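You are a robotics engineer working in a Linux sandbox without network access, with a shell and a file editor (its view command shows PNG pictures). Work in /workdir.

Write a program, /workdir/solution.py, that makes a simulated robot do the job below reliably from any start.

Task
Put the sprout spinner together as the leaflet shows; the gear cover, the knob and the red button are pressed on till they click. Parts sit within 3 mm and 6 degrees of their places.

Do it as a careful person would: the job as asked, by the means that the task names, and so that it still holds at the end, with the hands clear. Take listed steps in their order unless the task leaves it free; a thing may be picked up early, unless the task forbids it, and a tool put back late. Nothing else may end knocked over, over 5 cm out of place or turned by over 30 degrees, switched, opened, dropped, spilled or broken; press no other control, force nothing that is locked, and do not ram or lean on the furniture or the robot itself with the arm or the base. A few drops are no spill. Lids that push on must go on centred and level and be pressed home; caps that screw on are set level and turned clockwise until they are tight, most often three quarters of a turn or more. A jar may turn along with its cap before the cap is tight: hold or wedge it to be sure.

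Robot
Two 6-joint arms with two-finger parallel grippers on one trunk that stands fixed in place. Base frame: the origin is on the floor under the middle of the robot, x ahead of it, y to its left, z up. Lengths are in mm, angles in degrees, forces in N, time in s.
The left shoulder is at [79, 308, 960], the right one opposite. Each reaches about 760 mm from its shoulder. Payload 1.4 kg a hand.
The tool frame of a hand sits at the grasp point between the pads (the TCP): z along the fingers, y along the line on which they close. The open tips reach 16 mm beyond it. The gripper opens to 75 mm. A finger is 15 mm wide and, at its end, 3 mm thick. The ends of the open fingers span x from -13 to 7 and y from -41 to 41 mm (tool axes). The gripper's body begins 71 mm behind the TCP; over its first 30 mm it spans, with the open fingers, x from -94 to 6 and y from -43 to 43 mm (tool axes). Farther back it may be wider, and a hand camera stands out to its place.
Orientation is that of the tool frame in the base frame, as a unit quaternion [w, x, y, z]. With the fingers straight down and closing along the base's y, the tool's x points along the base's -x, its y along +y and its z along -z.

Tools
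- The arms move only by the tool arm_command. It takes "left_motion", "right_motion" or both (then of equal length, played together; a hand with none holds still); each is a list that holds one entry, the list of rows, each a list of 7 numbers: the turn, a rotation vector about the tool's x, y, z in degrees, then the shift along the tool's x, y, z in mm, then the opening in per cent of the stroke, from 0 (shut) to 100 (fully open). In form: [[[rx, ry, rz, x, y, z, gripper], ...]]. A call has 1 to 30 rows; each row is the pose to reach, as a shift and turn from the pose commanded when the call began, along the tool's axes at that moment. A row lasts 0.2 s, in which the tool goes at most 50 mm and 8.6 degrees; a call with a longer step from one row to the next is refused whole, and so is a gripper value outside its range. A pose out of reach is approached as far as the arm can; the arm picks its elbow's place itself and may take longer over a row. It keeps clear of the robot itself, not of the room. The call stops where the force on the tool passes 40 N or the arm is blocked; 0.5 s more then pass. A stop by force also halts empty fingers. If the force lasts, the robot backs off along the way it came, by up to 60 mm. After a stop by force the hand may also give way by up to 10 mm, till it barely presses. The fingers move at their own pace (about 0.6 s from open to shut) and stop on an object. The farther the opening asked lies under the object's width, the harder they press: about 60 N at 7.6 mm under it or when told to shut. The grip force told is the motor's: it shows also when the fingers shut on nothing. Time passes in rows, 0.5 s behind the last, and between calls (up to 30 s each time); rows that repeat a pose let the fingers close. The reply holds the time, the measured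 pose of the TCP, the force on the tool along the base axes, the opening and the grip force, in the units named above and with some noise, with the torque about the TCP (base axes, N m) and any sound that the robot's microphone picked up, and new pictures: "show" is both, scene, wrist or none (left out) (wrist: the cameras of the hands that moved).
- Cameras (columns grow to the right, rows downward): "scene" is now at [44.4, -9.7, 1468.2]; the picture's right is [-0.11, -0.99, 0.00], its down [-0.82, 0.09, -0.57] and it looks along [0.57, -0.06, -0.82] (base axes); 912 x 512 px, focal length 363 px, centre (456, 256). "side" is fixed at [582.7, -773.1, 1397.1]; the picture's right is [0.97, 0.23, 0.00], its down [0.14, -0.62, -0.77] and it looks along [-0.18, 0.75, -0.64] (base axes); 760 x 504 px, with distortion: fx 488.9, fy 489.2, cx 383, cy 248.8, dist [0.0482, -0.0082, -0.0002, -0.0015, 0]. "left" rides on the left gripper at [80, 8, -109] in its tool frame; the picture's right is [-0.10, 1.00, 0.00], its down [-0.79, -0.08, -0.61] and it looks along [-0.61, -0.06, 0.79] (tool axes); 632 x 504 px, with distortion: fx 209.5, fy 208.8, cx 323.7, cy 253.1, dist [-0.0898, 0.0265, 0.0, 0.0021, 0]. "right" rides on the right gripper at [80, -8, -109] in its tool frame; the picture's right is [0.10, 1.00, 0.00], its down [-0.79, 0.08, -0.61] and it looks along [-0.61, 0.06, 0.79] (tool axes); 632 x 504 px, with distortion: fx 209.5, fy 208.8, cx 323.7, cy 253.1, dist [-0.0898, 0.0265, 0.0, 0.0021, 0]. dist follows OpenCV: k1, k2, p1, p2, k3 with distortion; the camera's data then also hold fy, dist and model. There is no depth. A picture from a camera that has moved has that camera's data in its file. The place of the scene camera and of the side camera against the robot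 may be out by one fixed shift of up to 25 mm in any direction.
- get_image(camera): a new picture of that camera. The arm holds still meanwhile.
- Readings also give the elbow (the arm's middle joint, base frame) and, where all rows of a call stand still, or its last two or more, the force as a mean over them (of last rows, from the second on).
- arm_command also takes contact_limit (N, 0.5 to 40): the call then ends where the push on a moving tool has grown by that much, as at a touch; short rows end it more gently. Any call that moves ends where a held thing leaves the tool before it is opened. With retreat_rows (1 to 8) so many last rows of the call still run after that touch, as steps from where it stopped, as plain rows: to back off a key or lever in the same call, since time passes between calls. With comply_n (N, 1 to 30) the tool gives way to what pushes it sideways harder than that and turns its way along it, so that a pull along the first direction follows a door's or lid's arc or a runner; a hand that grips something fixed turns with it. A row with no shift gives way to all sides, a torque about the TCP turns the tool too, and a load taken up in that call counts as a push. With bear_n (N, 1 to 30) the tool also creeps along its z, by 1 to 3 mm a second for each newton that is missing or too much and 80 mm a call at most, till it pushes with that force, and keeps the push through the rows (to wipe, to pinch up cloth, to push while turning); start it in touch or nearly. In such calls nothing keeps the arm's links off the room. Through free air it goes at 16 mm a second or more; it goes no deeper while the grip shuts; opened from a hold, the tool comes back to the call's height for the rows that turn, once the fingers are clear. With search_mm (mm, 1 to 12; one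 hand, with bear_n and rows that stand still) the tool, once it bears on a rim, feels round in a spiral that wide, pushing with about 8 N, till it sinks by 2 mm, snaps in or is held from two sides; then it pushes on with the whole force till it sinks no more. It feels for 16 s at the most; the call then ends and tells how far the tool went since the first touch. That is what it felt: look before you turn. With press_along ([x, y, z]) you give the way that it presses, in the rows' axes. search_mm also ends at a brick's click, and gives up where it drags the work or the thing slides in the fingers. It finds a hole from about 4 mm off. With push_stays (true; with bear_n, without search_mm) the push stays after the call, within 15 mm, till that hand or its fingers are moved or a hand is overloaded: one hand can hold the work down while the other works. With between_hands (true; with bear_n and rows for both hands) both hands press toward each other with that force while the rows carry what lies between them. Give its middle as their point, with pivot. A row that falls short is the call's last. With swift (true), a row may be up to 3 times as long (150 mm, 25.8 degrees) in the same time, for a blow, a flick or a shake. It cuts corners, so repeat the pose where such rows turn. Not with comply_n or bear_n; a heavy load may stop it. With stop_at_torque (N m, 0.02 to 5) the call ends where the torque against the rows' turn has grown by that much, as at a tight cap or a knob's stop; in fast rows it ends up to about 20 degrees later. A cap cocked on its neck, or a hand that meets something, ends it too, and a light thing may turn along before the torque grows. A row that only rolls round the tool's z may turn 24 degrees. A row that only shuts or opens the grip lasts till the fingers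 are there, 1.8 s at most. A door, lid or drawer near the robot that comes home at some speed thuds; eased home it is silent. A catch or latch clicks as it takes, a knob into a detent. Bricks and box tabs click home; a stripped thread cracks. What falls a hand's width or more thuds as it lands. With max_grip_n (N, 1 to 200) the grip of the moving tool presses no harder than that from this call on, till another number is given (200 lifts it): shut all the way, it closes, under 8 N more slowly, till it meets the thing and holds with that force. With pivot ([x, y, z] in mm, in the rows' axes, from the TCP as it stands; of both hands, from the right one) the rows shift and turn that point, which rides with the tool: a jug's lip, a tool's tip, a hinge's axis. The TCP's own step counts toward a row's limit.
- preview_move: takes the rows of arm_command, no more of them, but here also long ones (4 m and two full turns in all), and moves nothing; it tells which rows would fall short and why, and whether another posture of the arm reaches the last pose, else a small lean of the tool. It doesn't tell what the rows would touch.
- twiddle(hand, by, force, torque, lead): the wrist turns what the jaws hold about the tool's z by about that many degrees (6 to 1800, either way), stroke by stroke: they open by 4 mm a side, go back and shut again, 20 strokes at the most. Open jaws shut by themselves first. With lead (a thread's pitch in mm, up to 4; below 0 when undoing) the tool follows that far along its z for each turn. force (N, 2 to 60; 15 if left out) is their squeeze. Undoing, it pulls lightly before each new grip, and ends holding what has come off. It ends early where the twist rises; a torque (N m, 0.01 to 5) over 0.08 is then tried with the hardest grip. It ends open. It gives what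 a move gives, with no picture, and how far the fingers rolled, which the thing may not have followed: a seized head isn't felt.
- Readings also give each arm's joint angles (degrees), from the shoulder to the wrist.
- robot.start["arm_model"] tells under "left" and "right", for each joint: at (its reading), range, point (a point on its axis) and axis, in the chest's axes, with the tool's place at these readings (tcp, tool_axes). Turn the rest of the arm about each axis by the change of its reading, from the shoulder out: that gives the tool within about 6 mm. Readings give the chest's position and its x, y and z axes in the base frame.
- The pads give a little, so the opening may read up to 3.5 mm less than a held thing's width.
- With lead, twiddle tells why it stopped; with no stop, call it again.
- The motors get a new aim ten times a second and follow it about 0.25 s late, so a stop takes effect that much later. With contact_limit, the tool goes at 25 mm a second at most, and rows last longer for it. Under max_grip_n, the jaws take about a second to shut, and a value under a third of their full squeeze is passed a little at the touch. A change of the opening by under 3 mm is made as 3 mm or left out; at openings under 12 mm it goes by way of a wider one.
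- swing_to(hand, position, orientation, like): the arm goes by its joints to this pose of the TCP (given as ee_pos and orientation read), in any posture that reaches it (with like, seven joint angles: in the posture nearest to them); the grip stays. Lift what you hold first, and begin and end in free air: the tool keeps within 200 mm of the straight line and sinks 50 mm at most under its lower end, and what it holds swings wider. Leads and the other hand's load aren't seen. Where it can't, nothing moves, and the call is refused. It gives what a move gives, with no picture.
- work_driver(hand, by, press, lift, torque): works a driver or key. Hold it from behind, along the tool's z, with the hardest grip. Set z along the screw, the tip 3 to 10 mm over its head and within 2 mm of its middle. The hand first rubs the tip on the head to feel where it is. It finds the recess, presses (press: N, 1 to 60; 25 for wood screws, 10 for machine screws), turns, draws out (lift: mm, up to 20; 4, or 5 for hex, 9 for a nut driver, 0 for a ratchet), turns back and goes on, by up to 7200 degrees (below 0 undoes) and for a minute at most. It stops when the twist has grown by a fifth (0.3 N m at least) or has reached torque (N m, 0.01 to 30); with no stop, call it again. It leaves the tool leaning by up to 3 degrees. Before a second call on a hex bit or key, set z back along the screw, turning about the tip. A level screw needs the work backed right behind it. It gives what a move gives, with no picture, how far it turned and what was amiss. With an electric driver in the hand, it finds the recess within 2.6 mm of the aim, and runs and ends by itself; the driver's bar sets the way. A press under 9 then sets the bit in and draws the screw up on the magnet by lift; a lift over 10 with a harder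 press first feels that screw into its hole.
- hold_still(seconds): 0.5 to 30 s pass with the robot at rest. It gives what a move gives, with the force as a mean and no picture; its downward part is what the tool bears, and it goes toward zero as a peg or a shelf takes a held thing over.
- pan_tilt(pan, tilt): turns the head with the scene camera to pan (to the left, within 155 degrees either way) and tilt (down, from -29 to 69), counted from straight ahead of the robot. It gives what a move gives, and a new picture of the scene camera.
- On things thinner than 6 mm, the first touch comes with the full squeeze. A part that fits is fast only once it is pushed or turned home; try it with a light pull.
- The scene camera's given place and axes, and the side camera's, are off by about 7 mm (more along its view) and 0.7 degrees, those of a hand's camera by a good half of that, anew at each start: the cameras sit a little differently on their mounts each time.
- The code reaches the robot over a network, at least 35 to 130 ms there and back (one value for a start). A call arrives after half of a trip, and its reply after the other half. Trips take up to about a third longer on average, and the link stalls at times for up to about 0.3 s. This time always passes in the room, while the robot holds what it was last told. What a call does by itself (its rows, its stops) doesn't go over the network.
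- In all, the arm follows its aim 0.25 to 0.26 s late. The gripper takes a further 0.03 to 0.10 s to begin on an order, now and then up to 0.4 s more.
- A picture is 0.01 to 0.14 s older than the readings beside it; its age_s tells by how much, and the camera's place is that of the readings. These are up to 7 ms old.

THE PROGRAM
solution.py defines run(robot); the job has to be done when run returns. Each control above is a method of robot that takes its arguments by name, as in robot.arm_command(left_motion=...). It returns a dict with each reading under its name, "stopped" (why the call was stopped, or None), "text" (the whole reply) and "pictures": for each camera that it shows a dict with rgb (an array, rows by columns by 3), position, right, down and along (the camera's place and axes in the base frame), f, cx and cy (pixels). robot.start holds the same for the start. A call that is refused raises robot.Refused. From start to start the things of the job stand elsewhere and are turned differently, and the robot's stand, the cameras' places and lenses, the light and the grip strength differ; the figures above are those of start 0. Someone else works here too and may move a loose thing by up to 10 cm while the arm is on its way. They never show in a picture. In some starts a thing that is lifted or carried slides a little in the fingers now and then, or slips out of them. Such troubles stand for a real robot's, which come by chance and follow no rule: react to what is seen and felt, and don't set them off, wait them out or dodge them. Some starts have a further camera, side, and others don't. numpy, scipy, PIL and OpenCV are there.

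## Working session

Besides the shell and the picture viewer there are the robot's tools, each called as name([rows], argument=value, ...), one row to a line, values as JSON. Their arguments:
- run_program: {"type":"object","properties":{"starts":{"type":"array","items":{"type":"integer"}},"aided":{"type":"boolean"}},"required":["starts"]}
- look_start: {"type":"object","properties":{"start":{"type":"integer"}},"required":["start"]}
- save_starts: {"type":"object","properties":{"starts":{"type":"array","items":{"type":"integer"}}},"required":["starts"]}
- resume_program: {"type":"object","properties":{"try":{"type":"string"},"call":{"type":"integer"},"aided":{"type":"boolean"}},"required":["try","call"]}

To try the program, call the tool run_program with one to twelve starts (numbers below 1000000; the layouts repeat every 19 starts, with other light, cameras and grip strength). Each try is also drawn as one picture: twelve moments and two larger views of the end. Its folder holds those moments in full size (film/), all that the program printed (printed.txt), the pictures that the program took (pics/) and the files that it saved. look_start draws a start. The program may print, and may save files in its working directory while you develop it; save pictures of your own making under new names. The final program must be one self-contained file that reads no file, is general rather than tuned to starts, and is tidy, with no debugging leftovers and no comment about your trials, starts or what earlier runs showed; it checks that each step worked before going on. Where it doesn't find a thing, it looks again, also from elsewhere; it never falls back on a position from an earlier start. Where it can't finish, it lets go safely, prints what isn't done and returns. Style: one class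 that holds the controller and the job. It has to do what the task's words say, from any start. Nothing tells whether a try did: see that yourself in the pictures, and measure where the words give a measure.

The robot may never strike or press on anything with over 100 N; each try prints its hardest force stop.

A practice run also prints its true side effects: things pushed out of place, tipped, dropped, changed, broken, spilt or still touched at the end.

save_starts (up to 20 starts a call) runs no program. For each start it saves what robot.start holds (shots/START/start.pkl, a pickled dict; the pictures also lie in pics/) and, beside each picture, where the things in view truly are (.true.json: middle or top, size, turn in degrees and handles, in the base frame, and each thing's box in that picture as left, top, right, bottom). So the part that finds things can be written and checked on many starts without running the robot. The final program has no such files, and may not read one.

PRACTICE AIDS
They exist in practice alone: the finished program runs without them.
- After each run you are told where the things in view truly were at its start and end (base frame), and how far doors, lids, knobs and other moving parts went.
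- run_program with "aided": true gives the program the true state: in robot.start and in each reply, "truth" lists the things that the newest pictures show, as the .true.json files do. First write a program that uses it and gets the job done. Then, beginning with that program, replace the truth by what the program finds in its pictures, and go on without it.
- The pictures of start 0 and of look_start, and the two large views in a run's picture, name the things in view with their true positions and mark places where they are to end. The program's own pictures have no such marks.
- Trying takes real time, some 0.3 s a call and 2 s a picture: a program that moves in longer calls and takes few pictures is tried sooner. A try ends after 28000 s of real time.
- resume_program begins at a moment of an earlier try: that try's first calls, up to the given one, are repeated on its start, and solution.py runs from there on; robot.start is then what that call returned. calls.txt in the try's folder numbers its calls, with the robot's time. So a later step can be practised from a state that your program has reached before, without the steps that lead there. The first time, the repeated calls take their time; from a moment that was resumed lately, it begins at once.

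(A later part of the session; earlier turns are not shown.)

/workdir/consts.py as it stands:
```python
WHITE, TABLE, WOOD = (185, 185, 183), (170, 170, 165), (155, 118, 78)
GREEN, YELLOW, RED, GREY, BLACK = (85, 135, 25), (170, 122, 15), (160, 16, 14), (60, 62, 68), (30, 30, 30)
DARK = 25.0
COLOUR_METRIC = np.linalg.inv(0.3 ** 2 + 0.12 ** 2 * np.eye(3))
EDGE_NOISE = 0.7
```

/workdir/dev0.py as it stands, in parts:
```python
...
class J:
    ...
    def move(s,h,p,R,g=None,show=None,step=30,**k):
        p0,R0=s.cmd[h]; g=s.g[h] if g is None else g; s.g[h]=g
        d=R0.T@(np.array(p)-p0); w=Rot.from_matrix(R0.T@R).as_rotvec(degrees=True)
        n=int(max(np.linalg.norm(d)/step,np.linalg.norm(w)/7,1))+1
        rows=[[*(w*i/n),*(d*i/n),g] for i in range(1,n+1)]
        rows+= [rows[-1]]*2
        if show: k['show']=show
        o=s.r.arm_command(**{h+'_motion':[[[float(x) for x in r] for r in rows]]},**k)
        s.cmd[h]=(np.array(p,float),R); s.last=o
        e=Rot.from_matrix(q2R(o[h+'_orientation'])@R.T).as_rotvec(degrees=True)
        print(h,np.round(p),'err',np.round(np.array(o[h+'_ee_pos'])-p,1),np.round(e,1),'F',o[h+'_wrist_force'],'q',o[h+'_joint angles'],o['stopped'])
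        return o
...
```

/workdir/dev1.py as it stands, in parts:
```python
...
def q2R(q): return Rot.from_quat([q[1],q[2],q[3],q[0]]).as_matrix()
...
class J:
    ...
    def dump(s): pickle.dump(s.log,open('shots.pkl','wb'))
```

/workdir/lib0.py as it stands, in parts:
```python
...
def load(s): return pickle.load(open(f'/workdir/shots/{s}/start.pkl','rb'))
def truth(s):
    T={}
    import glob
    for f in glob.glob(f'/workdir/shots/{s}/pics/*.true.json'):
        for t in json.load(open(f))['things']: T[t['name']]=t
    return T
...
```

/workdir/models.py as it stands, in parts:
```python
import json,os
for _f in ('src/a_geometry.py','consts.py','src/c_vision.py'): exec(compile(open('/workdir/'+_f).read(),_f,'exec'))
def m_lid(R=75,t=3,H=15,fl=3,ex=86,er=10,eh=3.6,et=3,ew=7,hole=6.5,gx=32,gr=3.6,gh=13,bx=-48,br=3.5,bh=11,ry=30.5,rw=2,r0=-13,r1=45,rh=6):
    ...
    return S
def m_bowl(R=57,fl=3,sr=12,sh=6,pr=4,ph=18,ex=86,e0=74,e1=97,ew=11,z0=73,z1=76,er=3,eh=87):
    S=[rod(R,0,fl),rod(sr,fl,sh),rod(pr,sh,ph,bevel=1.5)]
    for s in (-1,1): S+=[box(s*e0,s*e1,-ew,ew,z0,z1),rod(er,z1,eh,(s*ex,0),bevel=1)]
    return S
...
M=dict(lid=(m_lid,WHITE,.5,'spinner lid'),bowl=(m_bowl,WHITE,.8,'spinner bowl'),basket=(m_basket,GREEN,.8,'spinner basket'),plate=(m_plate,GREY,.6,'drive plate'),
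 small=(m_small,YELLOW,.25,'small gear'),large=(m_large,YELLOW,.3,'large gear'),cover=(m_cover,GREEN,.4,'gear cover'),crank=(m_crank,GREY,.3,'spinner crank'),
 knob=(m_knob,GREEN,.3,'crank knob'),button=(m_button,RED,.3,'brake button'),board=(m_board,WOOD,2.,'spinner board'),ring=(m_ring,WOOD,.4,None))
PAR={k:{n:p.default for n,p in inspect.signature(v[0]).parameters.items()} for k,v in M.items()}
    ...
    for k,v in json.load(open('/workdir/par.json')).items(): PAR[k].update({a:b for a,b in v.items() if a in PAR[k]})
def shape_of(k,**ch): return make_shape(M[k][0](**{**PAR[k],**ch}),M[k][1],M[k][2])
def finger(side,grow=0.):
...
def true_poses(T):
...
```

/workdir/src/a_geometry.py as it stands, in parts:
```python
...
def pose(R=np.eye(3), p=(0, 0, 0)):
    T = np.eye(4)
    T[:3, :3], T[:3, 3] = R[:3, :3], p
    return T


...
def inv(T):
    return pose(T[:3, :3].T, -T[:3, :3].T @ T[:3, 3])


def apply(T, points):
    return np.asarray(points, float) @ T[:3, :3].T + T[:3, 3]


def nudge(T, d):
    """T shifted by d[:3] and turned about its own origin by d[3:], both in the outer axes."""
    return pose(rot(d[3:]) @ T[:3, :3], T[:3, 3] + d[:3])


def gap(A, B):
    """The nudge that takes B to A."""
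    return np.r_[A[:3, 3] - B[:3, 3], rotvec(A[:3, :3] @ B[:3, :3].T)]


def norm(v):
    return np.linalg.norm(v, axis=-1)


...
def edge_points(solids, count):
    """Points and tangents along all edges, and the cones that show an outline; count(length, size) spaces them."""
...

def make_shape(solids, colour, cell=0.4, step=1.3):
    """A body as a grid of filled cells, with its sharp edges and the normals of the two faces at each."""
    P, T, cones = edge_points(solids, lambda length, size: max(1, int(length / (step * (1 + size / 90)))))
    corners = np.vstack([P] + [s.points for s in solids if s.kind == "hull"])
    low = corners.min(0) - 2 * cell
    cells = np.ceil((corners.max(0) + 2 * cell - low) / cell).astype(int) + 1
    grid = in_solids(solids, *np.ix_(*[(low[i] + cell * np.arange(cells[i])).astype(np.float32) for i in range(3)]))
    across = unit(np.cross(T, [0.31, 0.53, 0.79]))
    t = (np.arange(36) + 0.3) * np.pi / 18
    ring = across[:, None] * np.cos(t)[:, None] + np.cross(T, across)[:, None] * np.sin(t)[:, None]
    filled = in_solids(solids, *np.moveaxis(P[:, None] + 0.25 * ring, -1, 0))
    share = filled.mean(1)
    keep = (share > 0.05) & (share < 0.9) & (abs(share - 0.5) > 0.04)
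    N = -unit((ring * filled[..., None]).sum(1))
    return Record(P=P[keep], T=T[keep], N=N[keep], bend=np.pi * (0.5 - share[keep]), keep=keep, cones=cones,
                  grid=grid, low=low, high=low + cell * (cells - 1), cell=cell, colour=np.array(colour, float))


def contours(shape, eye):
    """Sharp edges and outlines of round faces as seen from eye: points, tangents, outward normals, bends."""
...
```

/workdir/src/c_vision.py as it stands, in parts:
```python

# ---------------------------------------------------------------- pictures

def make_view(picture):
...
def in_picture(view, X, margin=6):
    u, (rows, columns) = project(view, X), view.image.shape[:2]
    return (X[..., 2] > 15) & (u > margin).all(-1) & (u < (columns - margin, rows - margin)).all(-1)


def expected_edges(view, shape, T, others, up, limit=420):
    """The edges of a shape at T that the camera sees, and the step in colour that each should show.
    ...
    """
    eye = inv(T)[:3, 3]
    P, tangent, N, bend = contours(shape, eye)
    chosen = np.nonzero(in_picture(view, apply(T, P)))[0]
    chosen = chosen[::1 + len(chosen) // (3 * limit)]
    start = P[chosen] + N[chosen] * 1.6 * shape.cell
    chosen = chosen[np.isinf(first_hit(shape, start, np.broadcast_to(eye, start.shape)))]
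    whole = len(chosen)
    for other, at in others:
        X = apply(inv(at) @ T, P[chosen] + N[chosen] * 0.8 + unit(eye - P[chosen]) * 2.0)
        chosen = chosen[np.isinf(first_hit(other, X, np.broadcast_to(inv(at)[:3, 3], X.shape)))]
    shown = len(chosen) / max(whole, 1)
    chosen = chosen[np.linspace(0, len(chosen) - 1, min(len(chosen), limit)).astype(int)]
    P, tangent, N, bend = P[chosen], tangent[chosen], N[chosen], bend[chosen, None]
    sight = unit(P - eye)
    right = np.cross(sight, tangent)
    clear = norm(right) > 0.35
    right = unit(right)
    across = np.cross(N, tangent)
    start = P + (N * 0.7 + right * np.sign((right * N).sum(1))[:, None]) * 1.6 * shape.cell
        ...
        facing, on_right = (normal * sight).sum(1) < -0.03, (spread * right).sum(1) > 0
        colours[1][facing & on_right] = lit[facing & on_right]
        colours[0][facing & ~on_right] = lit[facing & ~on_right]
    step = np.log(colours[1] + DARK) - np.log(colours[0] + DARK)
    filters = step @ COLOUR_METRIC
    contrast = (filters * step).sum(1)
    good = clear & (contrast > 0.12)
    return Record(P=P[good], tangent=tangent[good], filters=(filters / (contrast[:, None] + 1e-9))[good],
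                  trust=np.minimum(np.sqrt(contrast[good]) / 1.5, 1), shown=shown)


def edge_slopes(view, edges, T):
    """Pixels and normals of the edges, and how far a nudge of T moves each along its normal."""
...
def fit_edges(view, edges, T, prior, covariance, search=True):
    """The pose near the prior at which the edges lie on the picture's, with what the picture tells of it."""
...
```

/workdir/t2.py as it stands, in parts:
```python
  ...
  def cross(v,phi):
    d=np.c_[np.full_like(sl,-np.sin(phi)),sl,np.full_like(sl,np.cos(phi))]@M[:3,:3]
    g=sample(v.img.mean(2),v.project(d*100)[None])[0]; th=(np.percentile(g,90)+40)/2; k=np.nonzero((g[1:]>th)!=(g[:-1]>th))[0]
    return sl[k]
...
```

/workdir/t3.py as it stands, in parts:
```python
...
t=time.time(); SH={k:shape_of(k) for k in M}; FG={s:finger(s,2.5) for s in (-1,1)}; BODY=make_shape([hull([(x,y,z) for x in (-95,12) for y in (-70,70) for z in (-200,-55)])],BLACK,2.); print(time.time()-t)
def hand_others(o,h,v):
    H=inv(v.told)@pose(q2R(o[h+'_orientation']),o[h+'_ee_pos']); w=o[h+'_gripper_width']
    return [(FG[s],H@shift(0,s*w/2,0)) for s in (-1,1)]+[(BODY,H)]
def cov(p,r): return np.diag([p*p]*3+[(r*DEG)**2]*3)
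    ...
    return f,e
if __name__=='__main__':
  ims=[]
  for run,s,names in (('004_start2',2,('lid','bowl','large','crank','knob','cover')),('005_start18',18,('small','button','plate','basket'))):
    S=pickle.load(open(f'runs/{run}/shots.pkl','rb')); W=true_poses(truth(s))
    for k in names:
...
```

View /workdir/v/a.png

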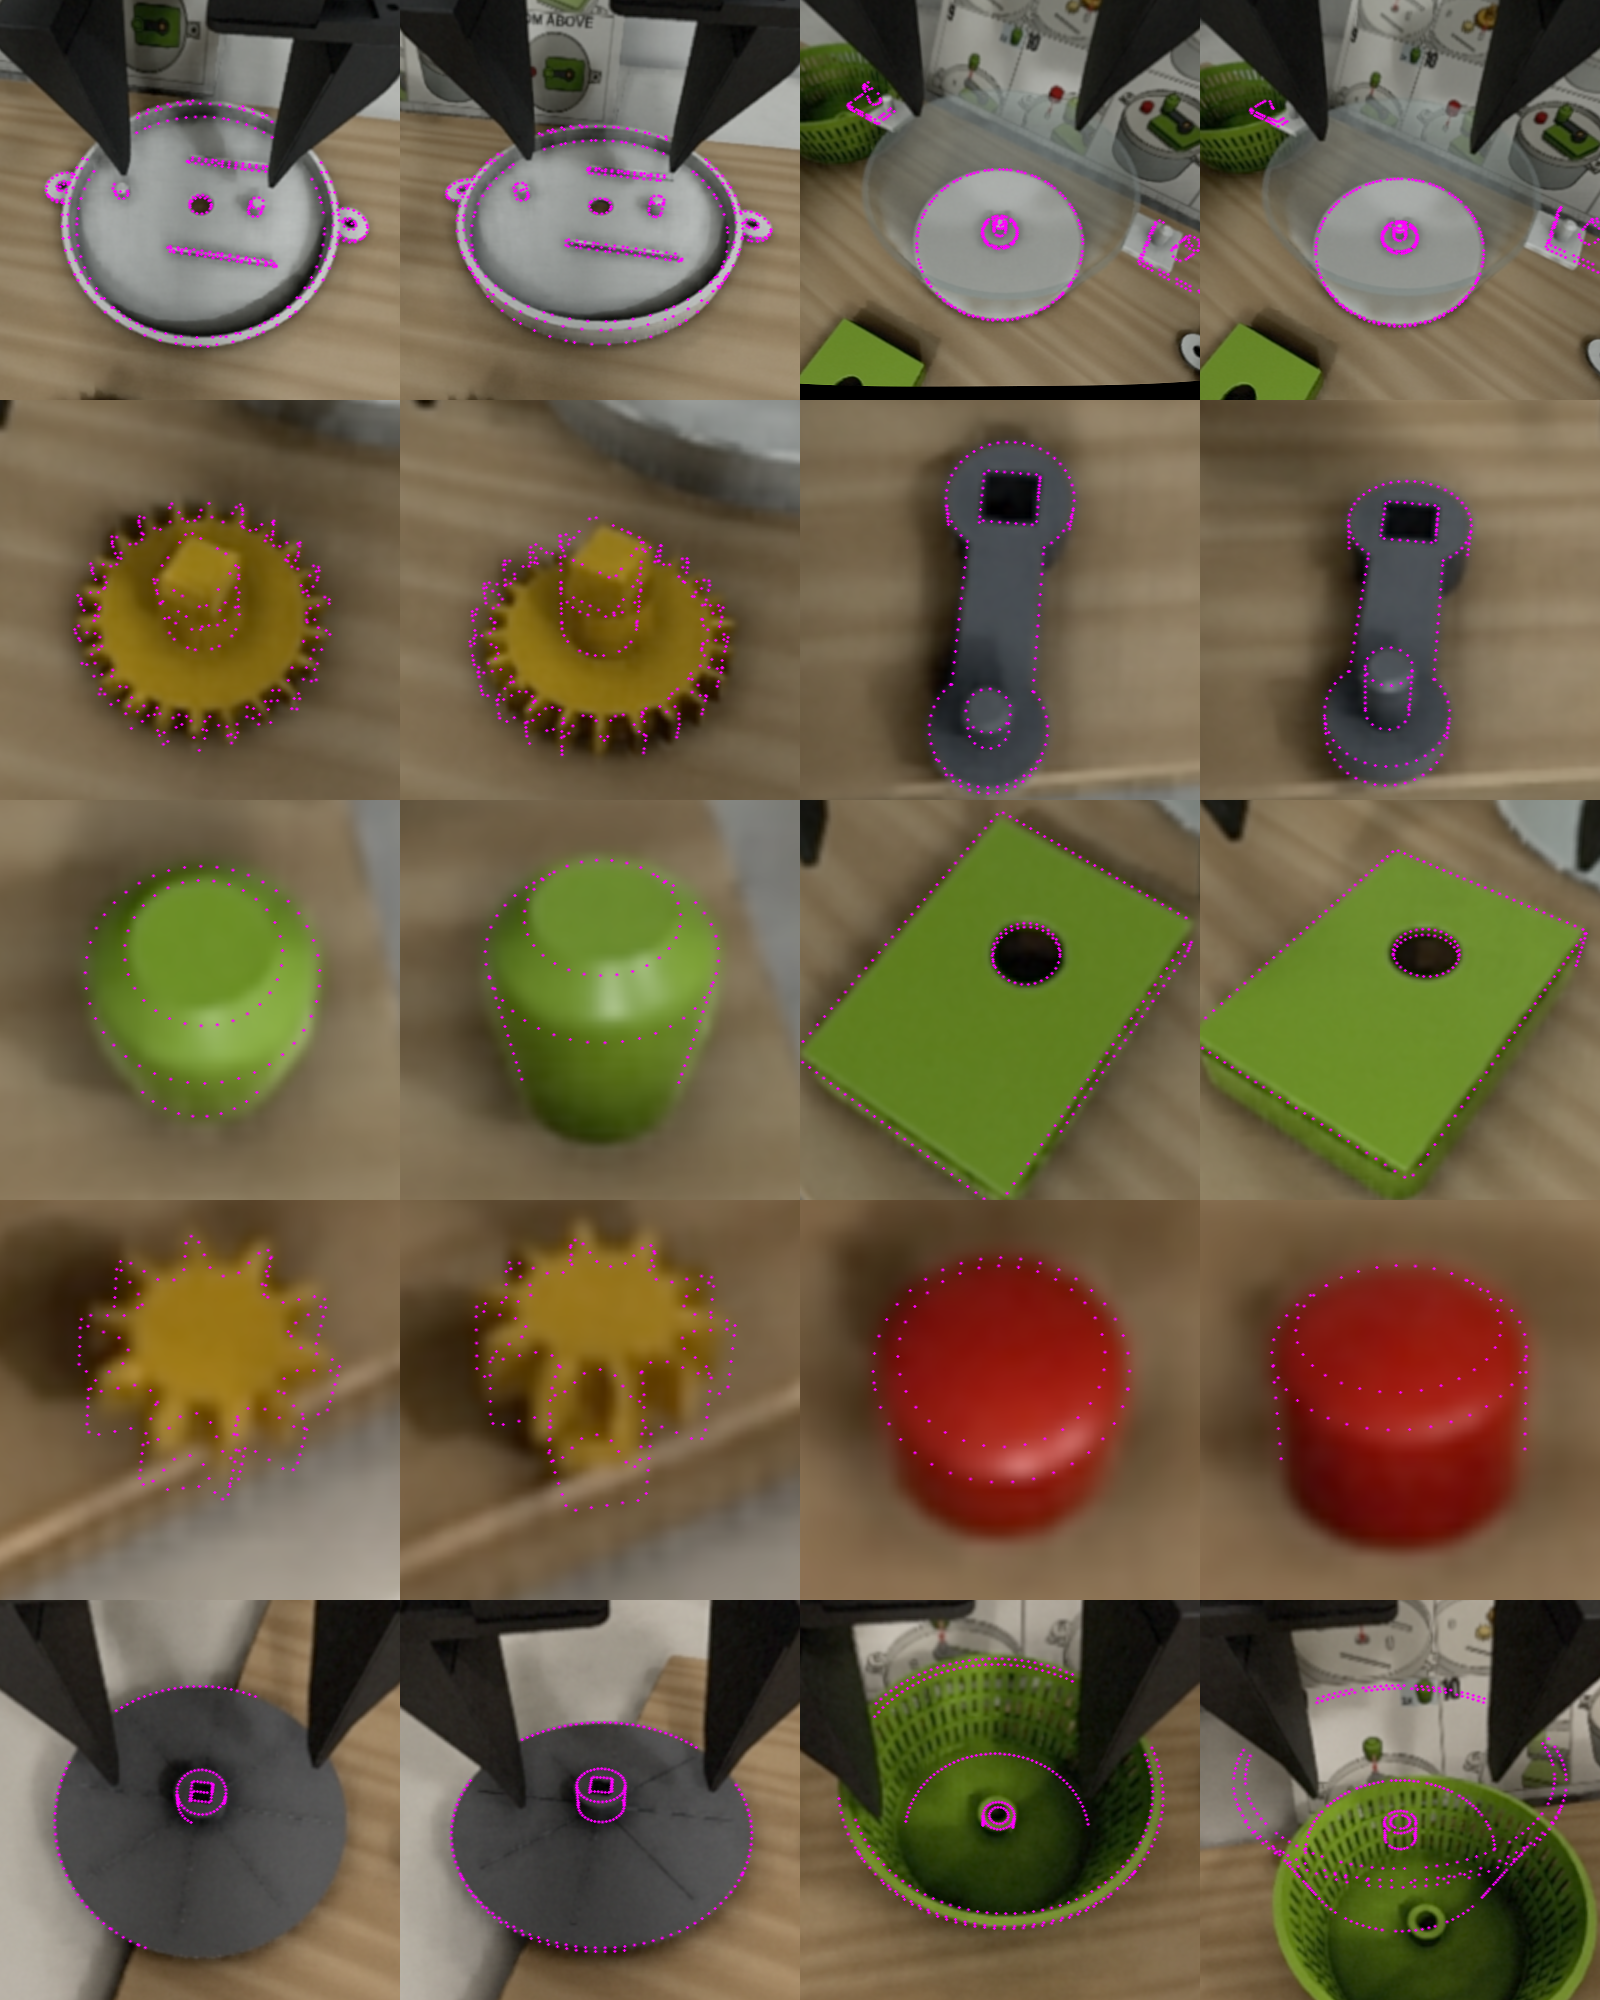

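```bash
cd /workdir; python3 - <<'E'
s=open('src/c_vision.py').read()
s=s.replace("""    for other, at in others:
        X = apply(inv(at) @ T, P[chosen] + N[chosen] * 0.8""","""    for other, at in others:
        if other.ground:
            continue
        X = apply(inv(at) @ T, P[chosen] + N[chosen] * 0.8""")
s=s.replace("shown=shown)","shown=shown, index=chosen[good])")
open('src/c_vision.py','w').write(s)
s=open('src/a_geometry.py').read()
s=s.replace("cell=0.4, step=1.3):","cell=0.4, step=1.3, ground=False):").replace("cell=cell, colour=np.array(colour, float))","cell=cell, colour=np.array(colour, float),\n                  ground=ground)")
open('src/a_geometry.py','w').write(s)
s=open('models.py').read()
s=s.replace("M[k][1],M[k][2])","M[k][1],M[k][2],ground=k=='board')").replace("m_bowl(R=57","m_bowl(R=60")
open('models.py','w').write(s)
E
cat > ba.py <<'E'
from t3 import *
import scipy.sparse as sp, scipy.sparse.linalg as sl
def variants(k,base):
    counts=[]
    def cnt(length,size): counts.append(max(1,int(length/(1.3*(1+size/90))))); return counts[-1]
    edge_points(M[k][0](**PAR[k]),cnt); out={}
    for n in PAR[k]:
        it=iter(counts); P,T,cones=edge_points(M[k][0](**{**PAR[k],n:PAR[k][n]+.01}),lambda a,b:next(it))
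        if len(P)!=len(base.keep) or len(cones)!=len(base.cones): continue
        out[n]=Record(P=P[base.keep],T=T[base.keep],N=base.N,bend=base.bend,cones=cones)
    return out
def scene_fit(v,o,h,W,C,names,cv,search=True):
    "C: camera pose guess; returns camera pose"
    H=pose(q2R(o[h+'_orientation']),o[h+'_ee_pos']); O=pose(p=(C@inv(v.told)@H)[:3,3]); T0=inv(C)@O
    for it in range(2 if search else 1):
        I=inv(C); E={}
        for k in W:
            if k not in names: continue
            c=apply(I@W[k],(SH[k].low+SH[k].high)/2)
            if k!='board' and (norm(c)>380 or not in_picture(v,c,-30)): continue
            oth=hand_others(o,h,v)+[(SH[j],I@W[j]) for j in W if j!=k and (j=='board' or k=='board' or norm(W[j][:3,3]-W[k][:3,3])<260)]
            e=expected_edges(v,SH[k],I@W[k],oth,I[:3,2],300)
            if len(e.P)>15: E[k]=e
        if not E: return None
        e=Record(P=np.vstack([apply(inv(O)@W[k],e.P) for k,e in E.items()]),tangent=np.vstack([e.tangent@W[k][:3,:3].T for k,e in E.items()]),filters=np.vstack([e.filters for e in E.values()]),trust=np.concatenate([e.trust for e in E.values()]))
        f=fit_edges(v,e,inv(C)@O,T0,cv,search=search and it==0); Cp=C; C=O@inv(f.T)
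    return C,Cp,E,f
FIX={'lid':['R','H'],'bowl':['e1','eh'],'basket':['H'],'plate':['R','H'],'small':['H'],'large':['H'],'cover':['x0','x1','w','H','t'],'crank':['ph'],'knob':['H'],'button':['H'],'board':['L','W','H']}
def bundle(views,Ws,names,iters=3,free=True):
  for it in range(iters):
    VAR={k:variants(k,SH[k]) for k in names}; col={}; R,Cc,Vv,b,wt=[],[],[],[],[]; n0=0; Q={}
    def cols(key,n):
        if key not in col: col[key]=sum(len(c) for c in col.values())+np.arange(n)
        return col[key]
    for i,a in enumerate(views):
        W=Ws[a.s]; v=make_view(a.o['pictures'][a.h]); r=scene_fit(v,a.o,a.h,W,a.C,names,cov(.7,.3),False)
        if r is None: continue
        a.C,Cp,E,f=r; a.q=f.quality; I=inv(a.C); k0=0
        for k,e in E.items():
            s=slice(k0,k0+len(e.P)); k0+=len(e.P); Tc=I@W[k]; u,n,J=edge_slopes(v,e,Tc); G=J[:,:3]; Gw=G@I[:3,:3]; X=apply(W[k],e.P)
            Q.setdefault(k,[]).append(f.weight[s].sum()/e.trust.sum())
            blocks=[(cols(('v',i),6),-np.c_[Gw,np.cross(X-a.C[:3,3],Gw)]),(cols(('o',a.s,k),3),np.c_[Gw[:,:2],np.cross(X-W[k][:3,3],Gw)[:,2]])]
            eye=inv(I@W[k] if 0 else inv(Cp)@W[k])[:3,3]
            for pn,sh in VAR[k].items():
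                if free and pn not in FIX.get(k,[]): blocks.append((cols(('p',k,pn),1),(((contours(sh,eye)[0][e.index]-e.P)/.01@W[k][:3,:3].T)*Gw).sum(1)[:,None]))
            for c,B in blocks: R.append(np.repeat(n0+np.arange(len(B)),len(c))); Cc.append(np.tile(c,len(B))); Vv.append(B.ravel())
            b.append(f.miss[s]); wt.append(f.weight[s]); n0+=len(e.P)
    A=sp.csr_matrix((np.concatenate(Vv),(np.concatenate(R),np.concatenate(Cc)))); b=np.concatenate(b); wt=np.concatenate(wt)
    H=(A.T@sp.diags(wt)@A).toarray(); g=A.T@(wt*b)
    for key,c in col.items():
        if key[0]=='v': H[c,c]+=[.02]*3+[500]*3
        if key[0]=='p': H[c,c]+=3
        if key[0]=='o':
            k=np.array([6,6,1500. if key[2]!='board' else 1e7]); H[c,c]+=k; g[c]-=k*gap(Ws[key[1]][key[2]],W0[key[1]][key[2]])[[0,1,5]]
    x=np.linalg.solve(H,g)
    for key,c in col.items():
        if key[0]=='v': views[key[1]].C=nudge(views[key[1]].C,x[c])
        if key[0]=='p': PAR[key[1]][key[2]]=round(float(PAR[key[1]][key[2]]+x[c[0]]),2)
        if key[0]=='o': Ws[key[1]][key[2]]=nudge(Ws[key[1]][key[2]],np.r_[x[c[:2]],0,0,0,x[c[2]]])
    for k in names: SH[k]=shape_of(k)
    print('iter',it,'rms',np.sqrt((wt*b*b).sum()/wt.sum()).round(3),{k:round(float(np.mean(q)),2) for k,q in Q.items()})
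W0={}
if __name__=='__main__':
    views=[]; Ws={}
    for run,s in (('006_start2',2),('006_start4',4),('006_start7',7)):
        S=pickle.load(open(f'runs/{run}/shots.pkl','rb')); T=truth(s)
        for o in S: T.update({t['name']:t for t in o.get('truth',[])})
        Ws[s]=true_poses(T); W0[s]=dict(Ws[s]); prev=None
        for o in S:
            if o['tag']!='cal': continue
            h=o['hand']; v=make_view(o['pictures'][h]); best=None
            for k in range(4):
                C0=v.told if k==0 else nudge(v.told,np.random.randn(6)*np.r_[5,5,5,[.025]*3])
                r=scene_fit(v,o,h,Ws[s],C0,list(M),cov(7,2.5))
                if r and (best is None or r[3].quality>best[3].quality): best=r
            if best is None: continue
            print(s,h,np.round(o[h+'_joint angles']),gap(best[0],v.told)*np.r_[1,1,1,[57.3]*3],round(best[3].quality,2),int(best[3].count))
            views.append(Record(s=s,h=h,o=o,C=best[0],q=best[3].quality))
    pickle.dump((views,Ws,W0),open('v/views.pkl','wb'))
E
export OMP_NUM_THREADS=1; time python3 ba.py | awk 'NR%2==0' | head -70
```

```text
2 right [-5. 26.  0. 95. 53. 90. 37.] [-1.05  3.79  3.42  0.43 -0.93 -1.28] 0.53 848
2 right [  5.  13.   0. 112.  37. 110.  54.] [ 0.06  6.8   4.25  0.91 -0.99 -1.13] 0.54 821
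2 right [-16.  37.   0.  74.  51.  79. -32.] [-3.75 -3.89 -0.15  1.15 -0.63 -1.12] 0.49 697
2 right [ 24.   7.   0. 108.  50.  88. -14.] [-6.89 -0.22  0.74  1.18 -0.93 -0.93] 0.51 1063
2 right [ -2.  44.   0.  61.  56. 103.  43.] [-1.95  7.99 -1.43 -0.15 -1.46 -0.97] 0.61 412
2 right [  2.   9.   0. 117.  50.  89.   7.] [-7.2   0.83  0.47  0.85 -1.73 -1.45] 0.53 1079
2 right [ 20.  11.   0. 107.  54.  95.  46.] [-6.77  3.4   0.95  1.03 -1.71 -1.35] 0.47 1102
2 right [25. 55.  0. 41. 57. 96. 12.] [-3.81  0.06 -1.66  1.38 -0.72 -0.47] 0.35 544
2 right [ 2. 49.  0. 46. 73. 93. 25.] [-0.56  3.48  2.    0.74 -0.72 -1.28] 0.46 646
2 right [-21.   4.   0. 120.  40.  91.  15.] [-5.4   0.77  0.75  0.53 -2.07 -0.55] 0.53 893
2 right [ 15.  20.   0.  92.  60.  88. -33.] [-7.83 -0.68  1.08  0.8  -1.27 -1.34] 0.5 930
2 left [ 45.  26.   0.  81.  60.  78. -42.] [-5.05 -6.25  1.66  0.18 -1.1   1.35] 0.45 639
2 left [51. 45.  0. 64. 71. 90. 33.] [ 1.31 -8.76 -1.04  0.27 -1.36  1.4 ] 0.5 654
2 left [-12.  45.   0.  58.  83.  87.  26.] [ 2.07  0.28 -4.08  0.7  -1.57  1.26] 0.53 584
2 left [ 39.  54.   0.  45.  74.  84. -44.] [ 0.84 -0.4  -2.36 -1.29 -1.01  0.41] 0.41 618
2 left [ -8.  11.   0. 108.  62.  90. -21.] [ 3.53 -2.53  2.81  0.36 -0.78  1.27] 0.76 281
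2 left [ 23.   6.   0. 112.  43.  77. -34.] [-3.17 -6.    1.53 -0.06 -1.14  1.31] 0.54 734
2 left [-12.  19.   0.  97.  60.  90.   5.] [ 0.48  2.11 -4.19 -0.34 -1.75  1.37] 0.61 539
2 left [ 33.  50.   0.  46.  73.  85. -23.] [-0.65 -7.51 -0.05  0.16 -0.83  1.41] 0.45 848
2 left [ 47.  34.   0.  73.  59. 103.  40.] [ 0.81 -7.25  0.91 -0.37 -1.4   1.3 ] 0.43 1020
2 left [ 18.  14.   0. 105.  42. 109.  42.] [ 3.26 -1.39  2.37 -0.54 -1.57  1.37] 0.49 862
2 left [ 41.  48.   0.  45.  71.  73. -48.] [-0.7  -5.46  3.82  0.61 -0.22  1.55] 0.45 649
4 right [-7. 40.  0. 72. 67. 92. 36.] [10.84 -1.11 -3.95 -1.    2.53  0.87] 0.57 794
4 right [  2.  25.   0.  93.  47. 110.  51.] [ 9.59 -2.56 -3.26 -1.6   3.07  0.42] 0.59 802
4 right [-17.  47.   0.  56.  56.  76. -34.] [13.94  5.33 -3.16  0.08  1.91  0.86] 0.5 764
4 right [ 18.  19.   0.  92.  59.  88. -15.] [11.78  1.46 -4.47 -1.27  1.34  1.4 ] 0.56 675
4 right [ -0.  52.   0.  51.  52. 115.  40.] [ 7.28 -2.39 -3.77 -2.03  2.94  0.95] 0.65 414
4 right [-1. 21.  0. 99. 60. 91.  5.] [13.19  2.04 -2.8  -1.06  2.26  0.9 ] 0.5 564
4 right [15. 23.  0. 90. 63. 95. 46.] [ 9.63 -7.93 -4.24 -1.4   1.94  1.18] 0.36 797
4 right [22. 57.  0. 44. 46. 98. 11.] [13.2  -7.94 -0.76 -1.24  2.07  1.72] 0.37 541
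4 right [  2.  47.   0.  51.  57. 102.  24.] [13.68 -0.6  -3.12 -1.96  2.9   0.61] 0.64 429
4 right [-20.  16.   0. 101.  50.  93.  11.] [ 9.91 -1.89 -0.93  0.06  2.35  1.56] 0.49 570
4 right [ 11.  35.   0.  70.  73.  88. -34.] [14.79  8.41 -2.63 -1.36  2.31  1.16] 0.52 719
4 left [ 39.  41.   0.  57.  70.  78. -42.] [-2.12 17.77 -1.81  0.95  5.07  3.65] 0.45 540
4 left [45. 55.  0. 45. 75. 93. 34.] [3.47 7.26 7.39 0.75 4.23 4.17] 0.45 871
4 left [-7. 50.  0. 47. 75. 94. 28.] [ 2.8  -0.22  7.9  -4.42  2.31  3.82] 0.53 670
4 left [ 30.  56.   0.  44.  60.  69. -45.] [-5.2  20.5  -2.62  0.06  5.74  3.09] 0.46 566
4 left [ -6.  26.   0.  87.  68.  90. -22.] [-1.65  1.54  5.65 -3.24  2.97  4.41] 0.73 450
4 left [ 20.  21.   0.  94.  46.  77. -34.] [-7.88 11.25 -0.38 -1.51  5.07  3.13] 0.51 861
4 left [-9. 36.  0. 72. 68. 90.  5.] [ 3.24  1.73  7.86 -4.36  2.93  3.99] 0.66 672
4 left [ 27.  51.   0.  46.  57.  78. -23.] [-5.88 15.47 -0.01 -0.86  5.58  2.84] 0.46 873
4 left [ 11.  52.   0.  43.  53.  84. -10.] [-6.96  7.23 -0.23 -3.17  4.69  2.38] 0.45 588
4 left [ -2.  48.   0.  57.  78.  92. -32.] [ 0.06  3.4   6.08 -2.69  3.55  4.53] 0.63 524
4 left [ 16.  50.   0.  47.  52. 116.  38.] [-0.44  0.07 -2.54 -3.35  2.33  2.28] 0.53 535
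7 right [ 2. 35.  0. 80. 63. 91. 37.] [ 1.85 -6.46 -6.37 -1.36  1.53  4.96] 0.52 973
7 right [ 10.  22.   0.  98.  45. 110.  52.] [-0.09 -8.98 -5.37 -2.65  2.63  4.42] 0.51 881
7 right [-10.  46.   0.  60.  61.  80. -33.] [14.59  3.22 -1.65 -2.29  1.51  4.38] 0.54 1018
7 right [ 10.  39.   0.  66.  81.  92. -17.] [16.73 -0.43 -3.73 -0.71  1.97  4.7 ] 0.56 914
7 right [-10.  37.   0.  75.  67.  90.  38.] [ 1.47 -5.29 -5.74 -0.54  1.83  4.82] 0.51 859
7 right [ 18.  12.   0. 112.  44.  87. -14.] [15.55  0.38 -0.25 -2.82  1.4   4.04] 0.55 1269
7 right [ 7. 21.  0. 97. 35. 88. -4.] [12.68 -3.15 -1.83 -2.87  1.68  3.8 ] 0.49 1087
7 right [-10.   6.   0. 116.  38.  84. -17.] [11.02 -2.97 -3.12 -1.86  1.42  4.21] 0.55 835
7 right [15. 48.  0. 48. 56. 86. -8.] [ 3.96 -2.14 -9.01 -2.94 -1.37  2.33] 0.37 582
7 right [-6. 35.  0. 76. 78. 91. -6.] [ 9.92 -7.4  -6.59  0.23  1.12  4.88] 0.51 820
7 right [ 39.  37.   0.  65.  66. 102.  47.] [  9.82 -10.14  -5.56  -3.16   1.04   4.13] 0.48 1238
7 left [41. 42.  0. 68. 69. 90. 33.] [-1.15  6.15  4.2   3.9  -2.16 -6.33] 0.51 871
7 left [-15.  50.   0.  46.  79.  92.  28.] [-8.29 -1.13  3.78  2.47  2.22 -6.2 ] 0.53 566
7 left [ 30.  55.   0.  43.  72.  81. -44.] [12.81  4.35  5.92  2.74 -2.54 -6.49] 0.36 537
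7 left [-16.  24.   0.  91.  66.  90. -22.] [ 4.76  4.98 11.17  2.63  2.28 -6.5 ] 0.67 417
7 left [ 12.  13.   0. 105.  44.  77. -34.] [ 4.91  3.27 10.6   5.17 -1.37 -4.43] 0.51 417
7 left [-18.  33.   0.  76.  66.  91.   5.] [-9.74 -2.69 -0.03  3.71  1.1  -5.99] 0.63 380
7 left [ 25.  50.   0.  44.  70.  83. -23.] [ 5.13  4.98  6.37  4.55 -2.08 -5.17] 0.44 799
7 left [ 38.  34.   0.  72.  58. 103.  40.] [-5.38  4.97  2.37  5.81 -1.59 -4.93] 0.4 1094
7 left [ 10.  23.   0.  93.  45. 108.  42.] [-10.36  -2.87  -1.5    5.75   1.37  -3.76] 0.5 864
7 left [ 32.  50.   0.  42.  71.  71. -48.] [16.22  1.79 17.8   4.83 -2.89 -5.45] 0.4 642
7 left [  9.  50.   0.  44.  64. 110.  40.] [-12.32  -1.91   0.36   5.38   1.36  -3.97] 0.53 557
real	0m52.978s
user	0m52.009s
sys	0m0.581s
```

```bash
cd /workdir; ls -la . src runs v | head -150
```

```text
.:
total 104
drwxr-xr-x  9 agent agent 4096 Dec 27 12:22 .
drwxr-xr-x 22 root  root  4096 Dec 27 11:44 ..
drwxr-xr-x  2 agent agent 4096 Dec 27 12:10 __pycache__
-rw-r--r--  1 agent agent 5124 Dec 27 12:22 ba.py
-rw-r--r--  1 agent agent  270 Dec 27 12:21 consts.py
-rw-r--r--  1 agent agent 2953 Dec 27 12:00 dev0.py
-rw-r--r--  1 agent agent 2679 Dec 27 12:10 dev1.py
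-rw-r--r--  1 agent agent 1261 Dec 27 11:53 kin.py
-rw-r--r--  1 agent agent 1474 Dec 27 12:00 lib0.py
-rw-r--r--  1 agent agent 4185 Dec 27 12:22 models.py
drwxr-xr-x  2 agent agent 4096 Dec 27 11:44 pics
drwxr-xr-x  9 agent agent 4096 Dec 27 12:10 runs
-rw-r--r--  1 agent agent  713 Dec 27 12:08 shapes.py
drwxr-xr-x 21 agent agent 4096 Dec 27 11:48 shots
-rw-r--r--  1 agent agent 1616 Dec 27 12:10 solution.py
drwxr-xr-x  2 agent agent 4096 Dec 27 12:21 src
drwxr-xr-x  3 agent agent 4096 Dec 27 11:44 start0
-rw-r--r--  1 agent agent 1910 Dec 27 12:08 t1.py
-rw-r--r--  1 agent agent 1420 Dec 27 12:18 t2.py
-rw-r--r--  1 agent agent 1626 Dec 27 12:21 t3.py
drwxr-xr-x  2 agent agent 4096 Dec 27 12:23 v
-rw-r--r--  1 agent agent 6873 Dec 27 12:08 vis.py

runs:
total 36
drwxr-xr-x 9 agent agent 4096 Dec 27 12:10 .
drwxr-xr-x 9 agent agent 4096 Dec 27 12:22 ..
drwxr-xr-x 4 agent agent 4096 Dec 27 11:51 002_start2
drwxr-xr-x 4 agent agent 4096 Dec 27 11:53 003_start2
drwxr-xr-x 4 agent agent 4096 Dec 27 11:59 004_start2
drwxr-xr-x 4 agent agent 4096 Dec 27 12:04 005_start18
drwxr-xr-x 4 agent agent 4096 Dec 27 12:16 006_start2
drwxr-xr-x 4 agent agent 4096 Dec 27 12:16 006_start4
drwxr-xr-x 4 agent agent 4096 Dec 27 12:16 006_start7

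src:
total 28
drwxr-xr-x 2 agent agent 4096 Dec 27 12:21 .
drwxr-xr-x 9 agent agent 4096 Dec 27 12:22 ..
-rw-r--r-- 1 agent agent 8300 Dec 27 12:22 a_geometry.py
-rw-r--r-- 1 agent agent 7727 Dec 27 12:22 c_vision.py

v:
total 141536
drwxr-xr-x 2 agent agent      4096 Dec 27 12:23 .
drwxr-xr-x 9 agent agent      4096 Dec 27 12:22 ..
-rw-r--r-- 1 agent agent   2944307 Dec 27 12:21 a.png
-rw-r--r-- 1 agent agent   2660005 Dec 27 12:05 b.png
-rw-r--r-- 1 agent agent     20587 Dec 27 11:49 layouts.txt
-rw-r--r-- 1 agent agent   3957466 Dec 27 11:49 sc0.png
-rw-r--r-- 1 agent agent   3697828 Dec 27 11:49 sc12.png
-rw-r--r-- 1 agent agent    660220 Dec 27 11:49 sc18.png
-rw-r--r-- 1 agent agent   3954196 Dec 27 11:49 sc6.png
-rw-r--r-- 1 agent agent 127009465 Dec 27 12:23 views.pkl
```

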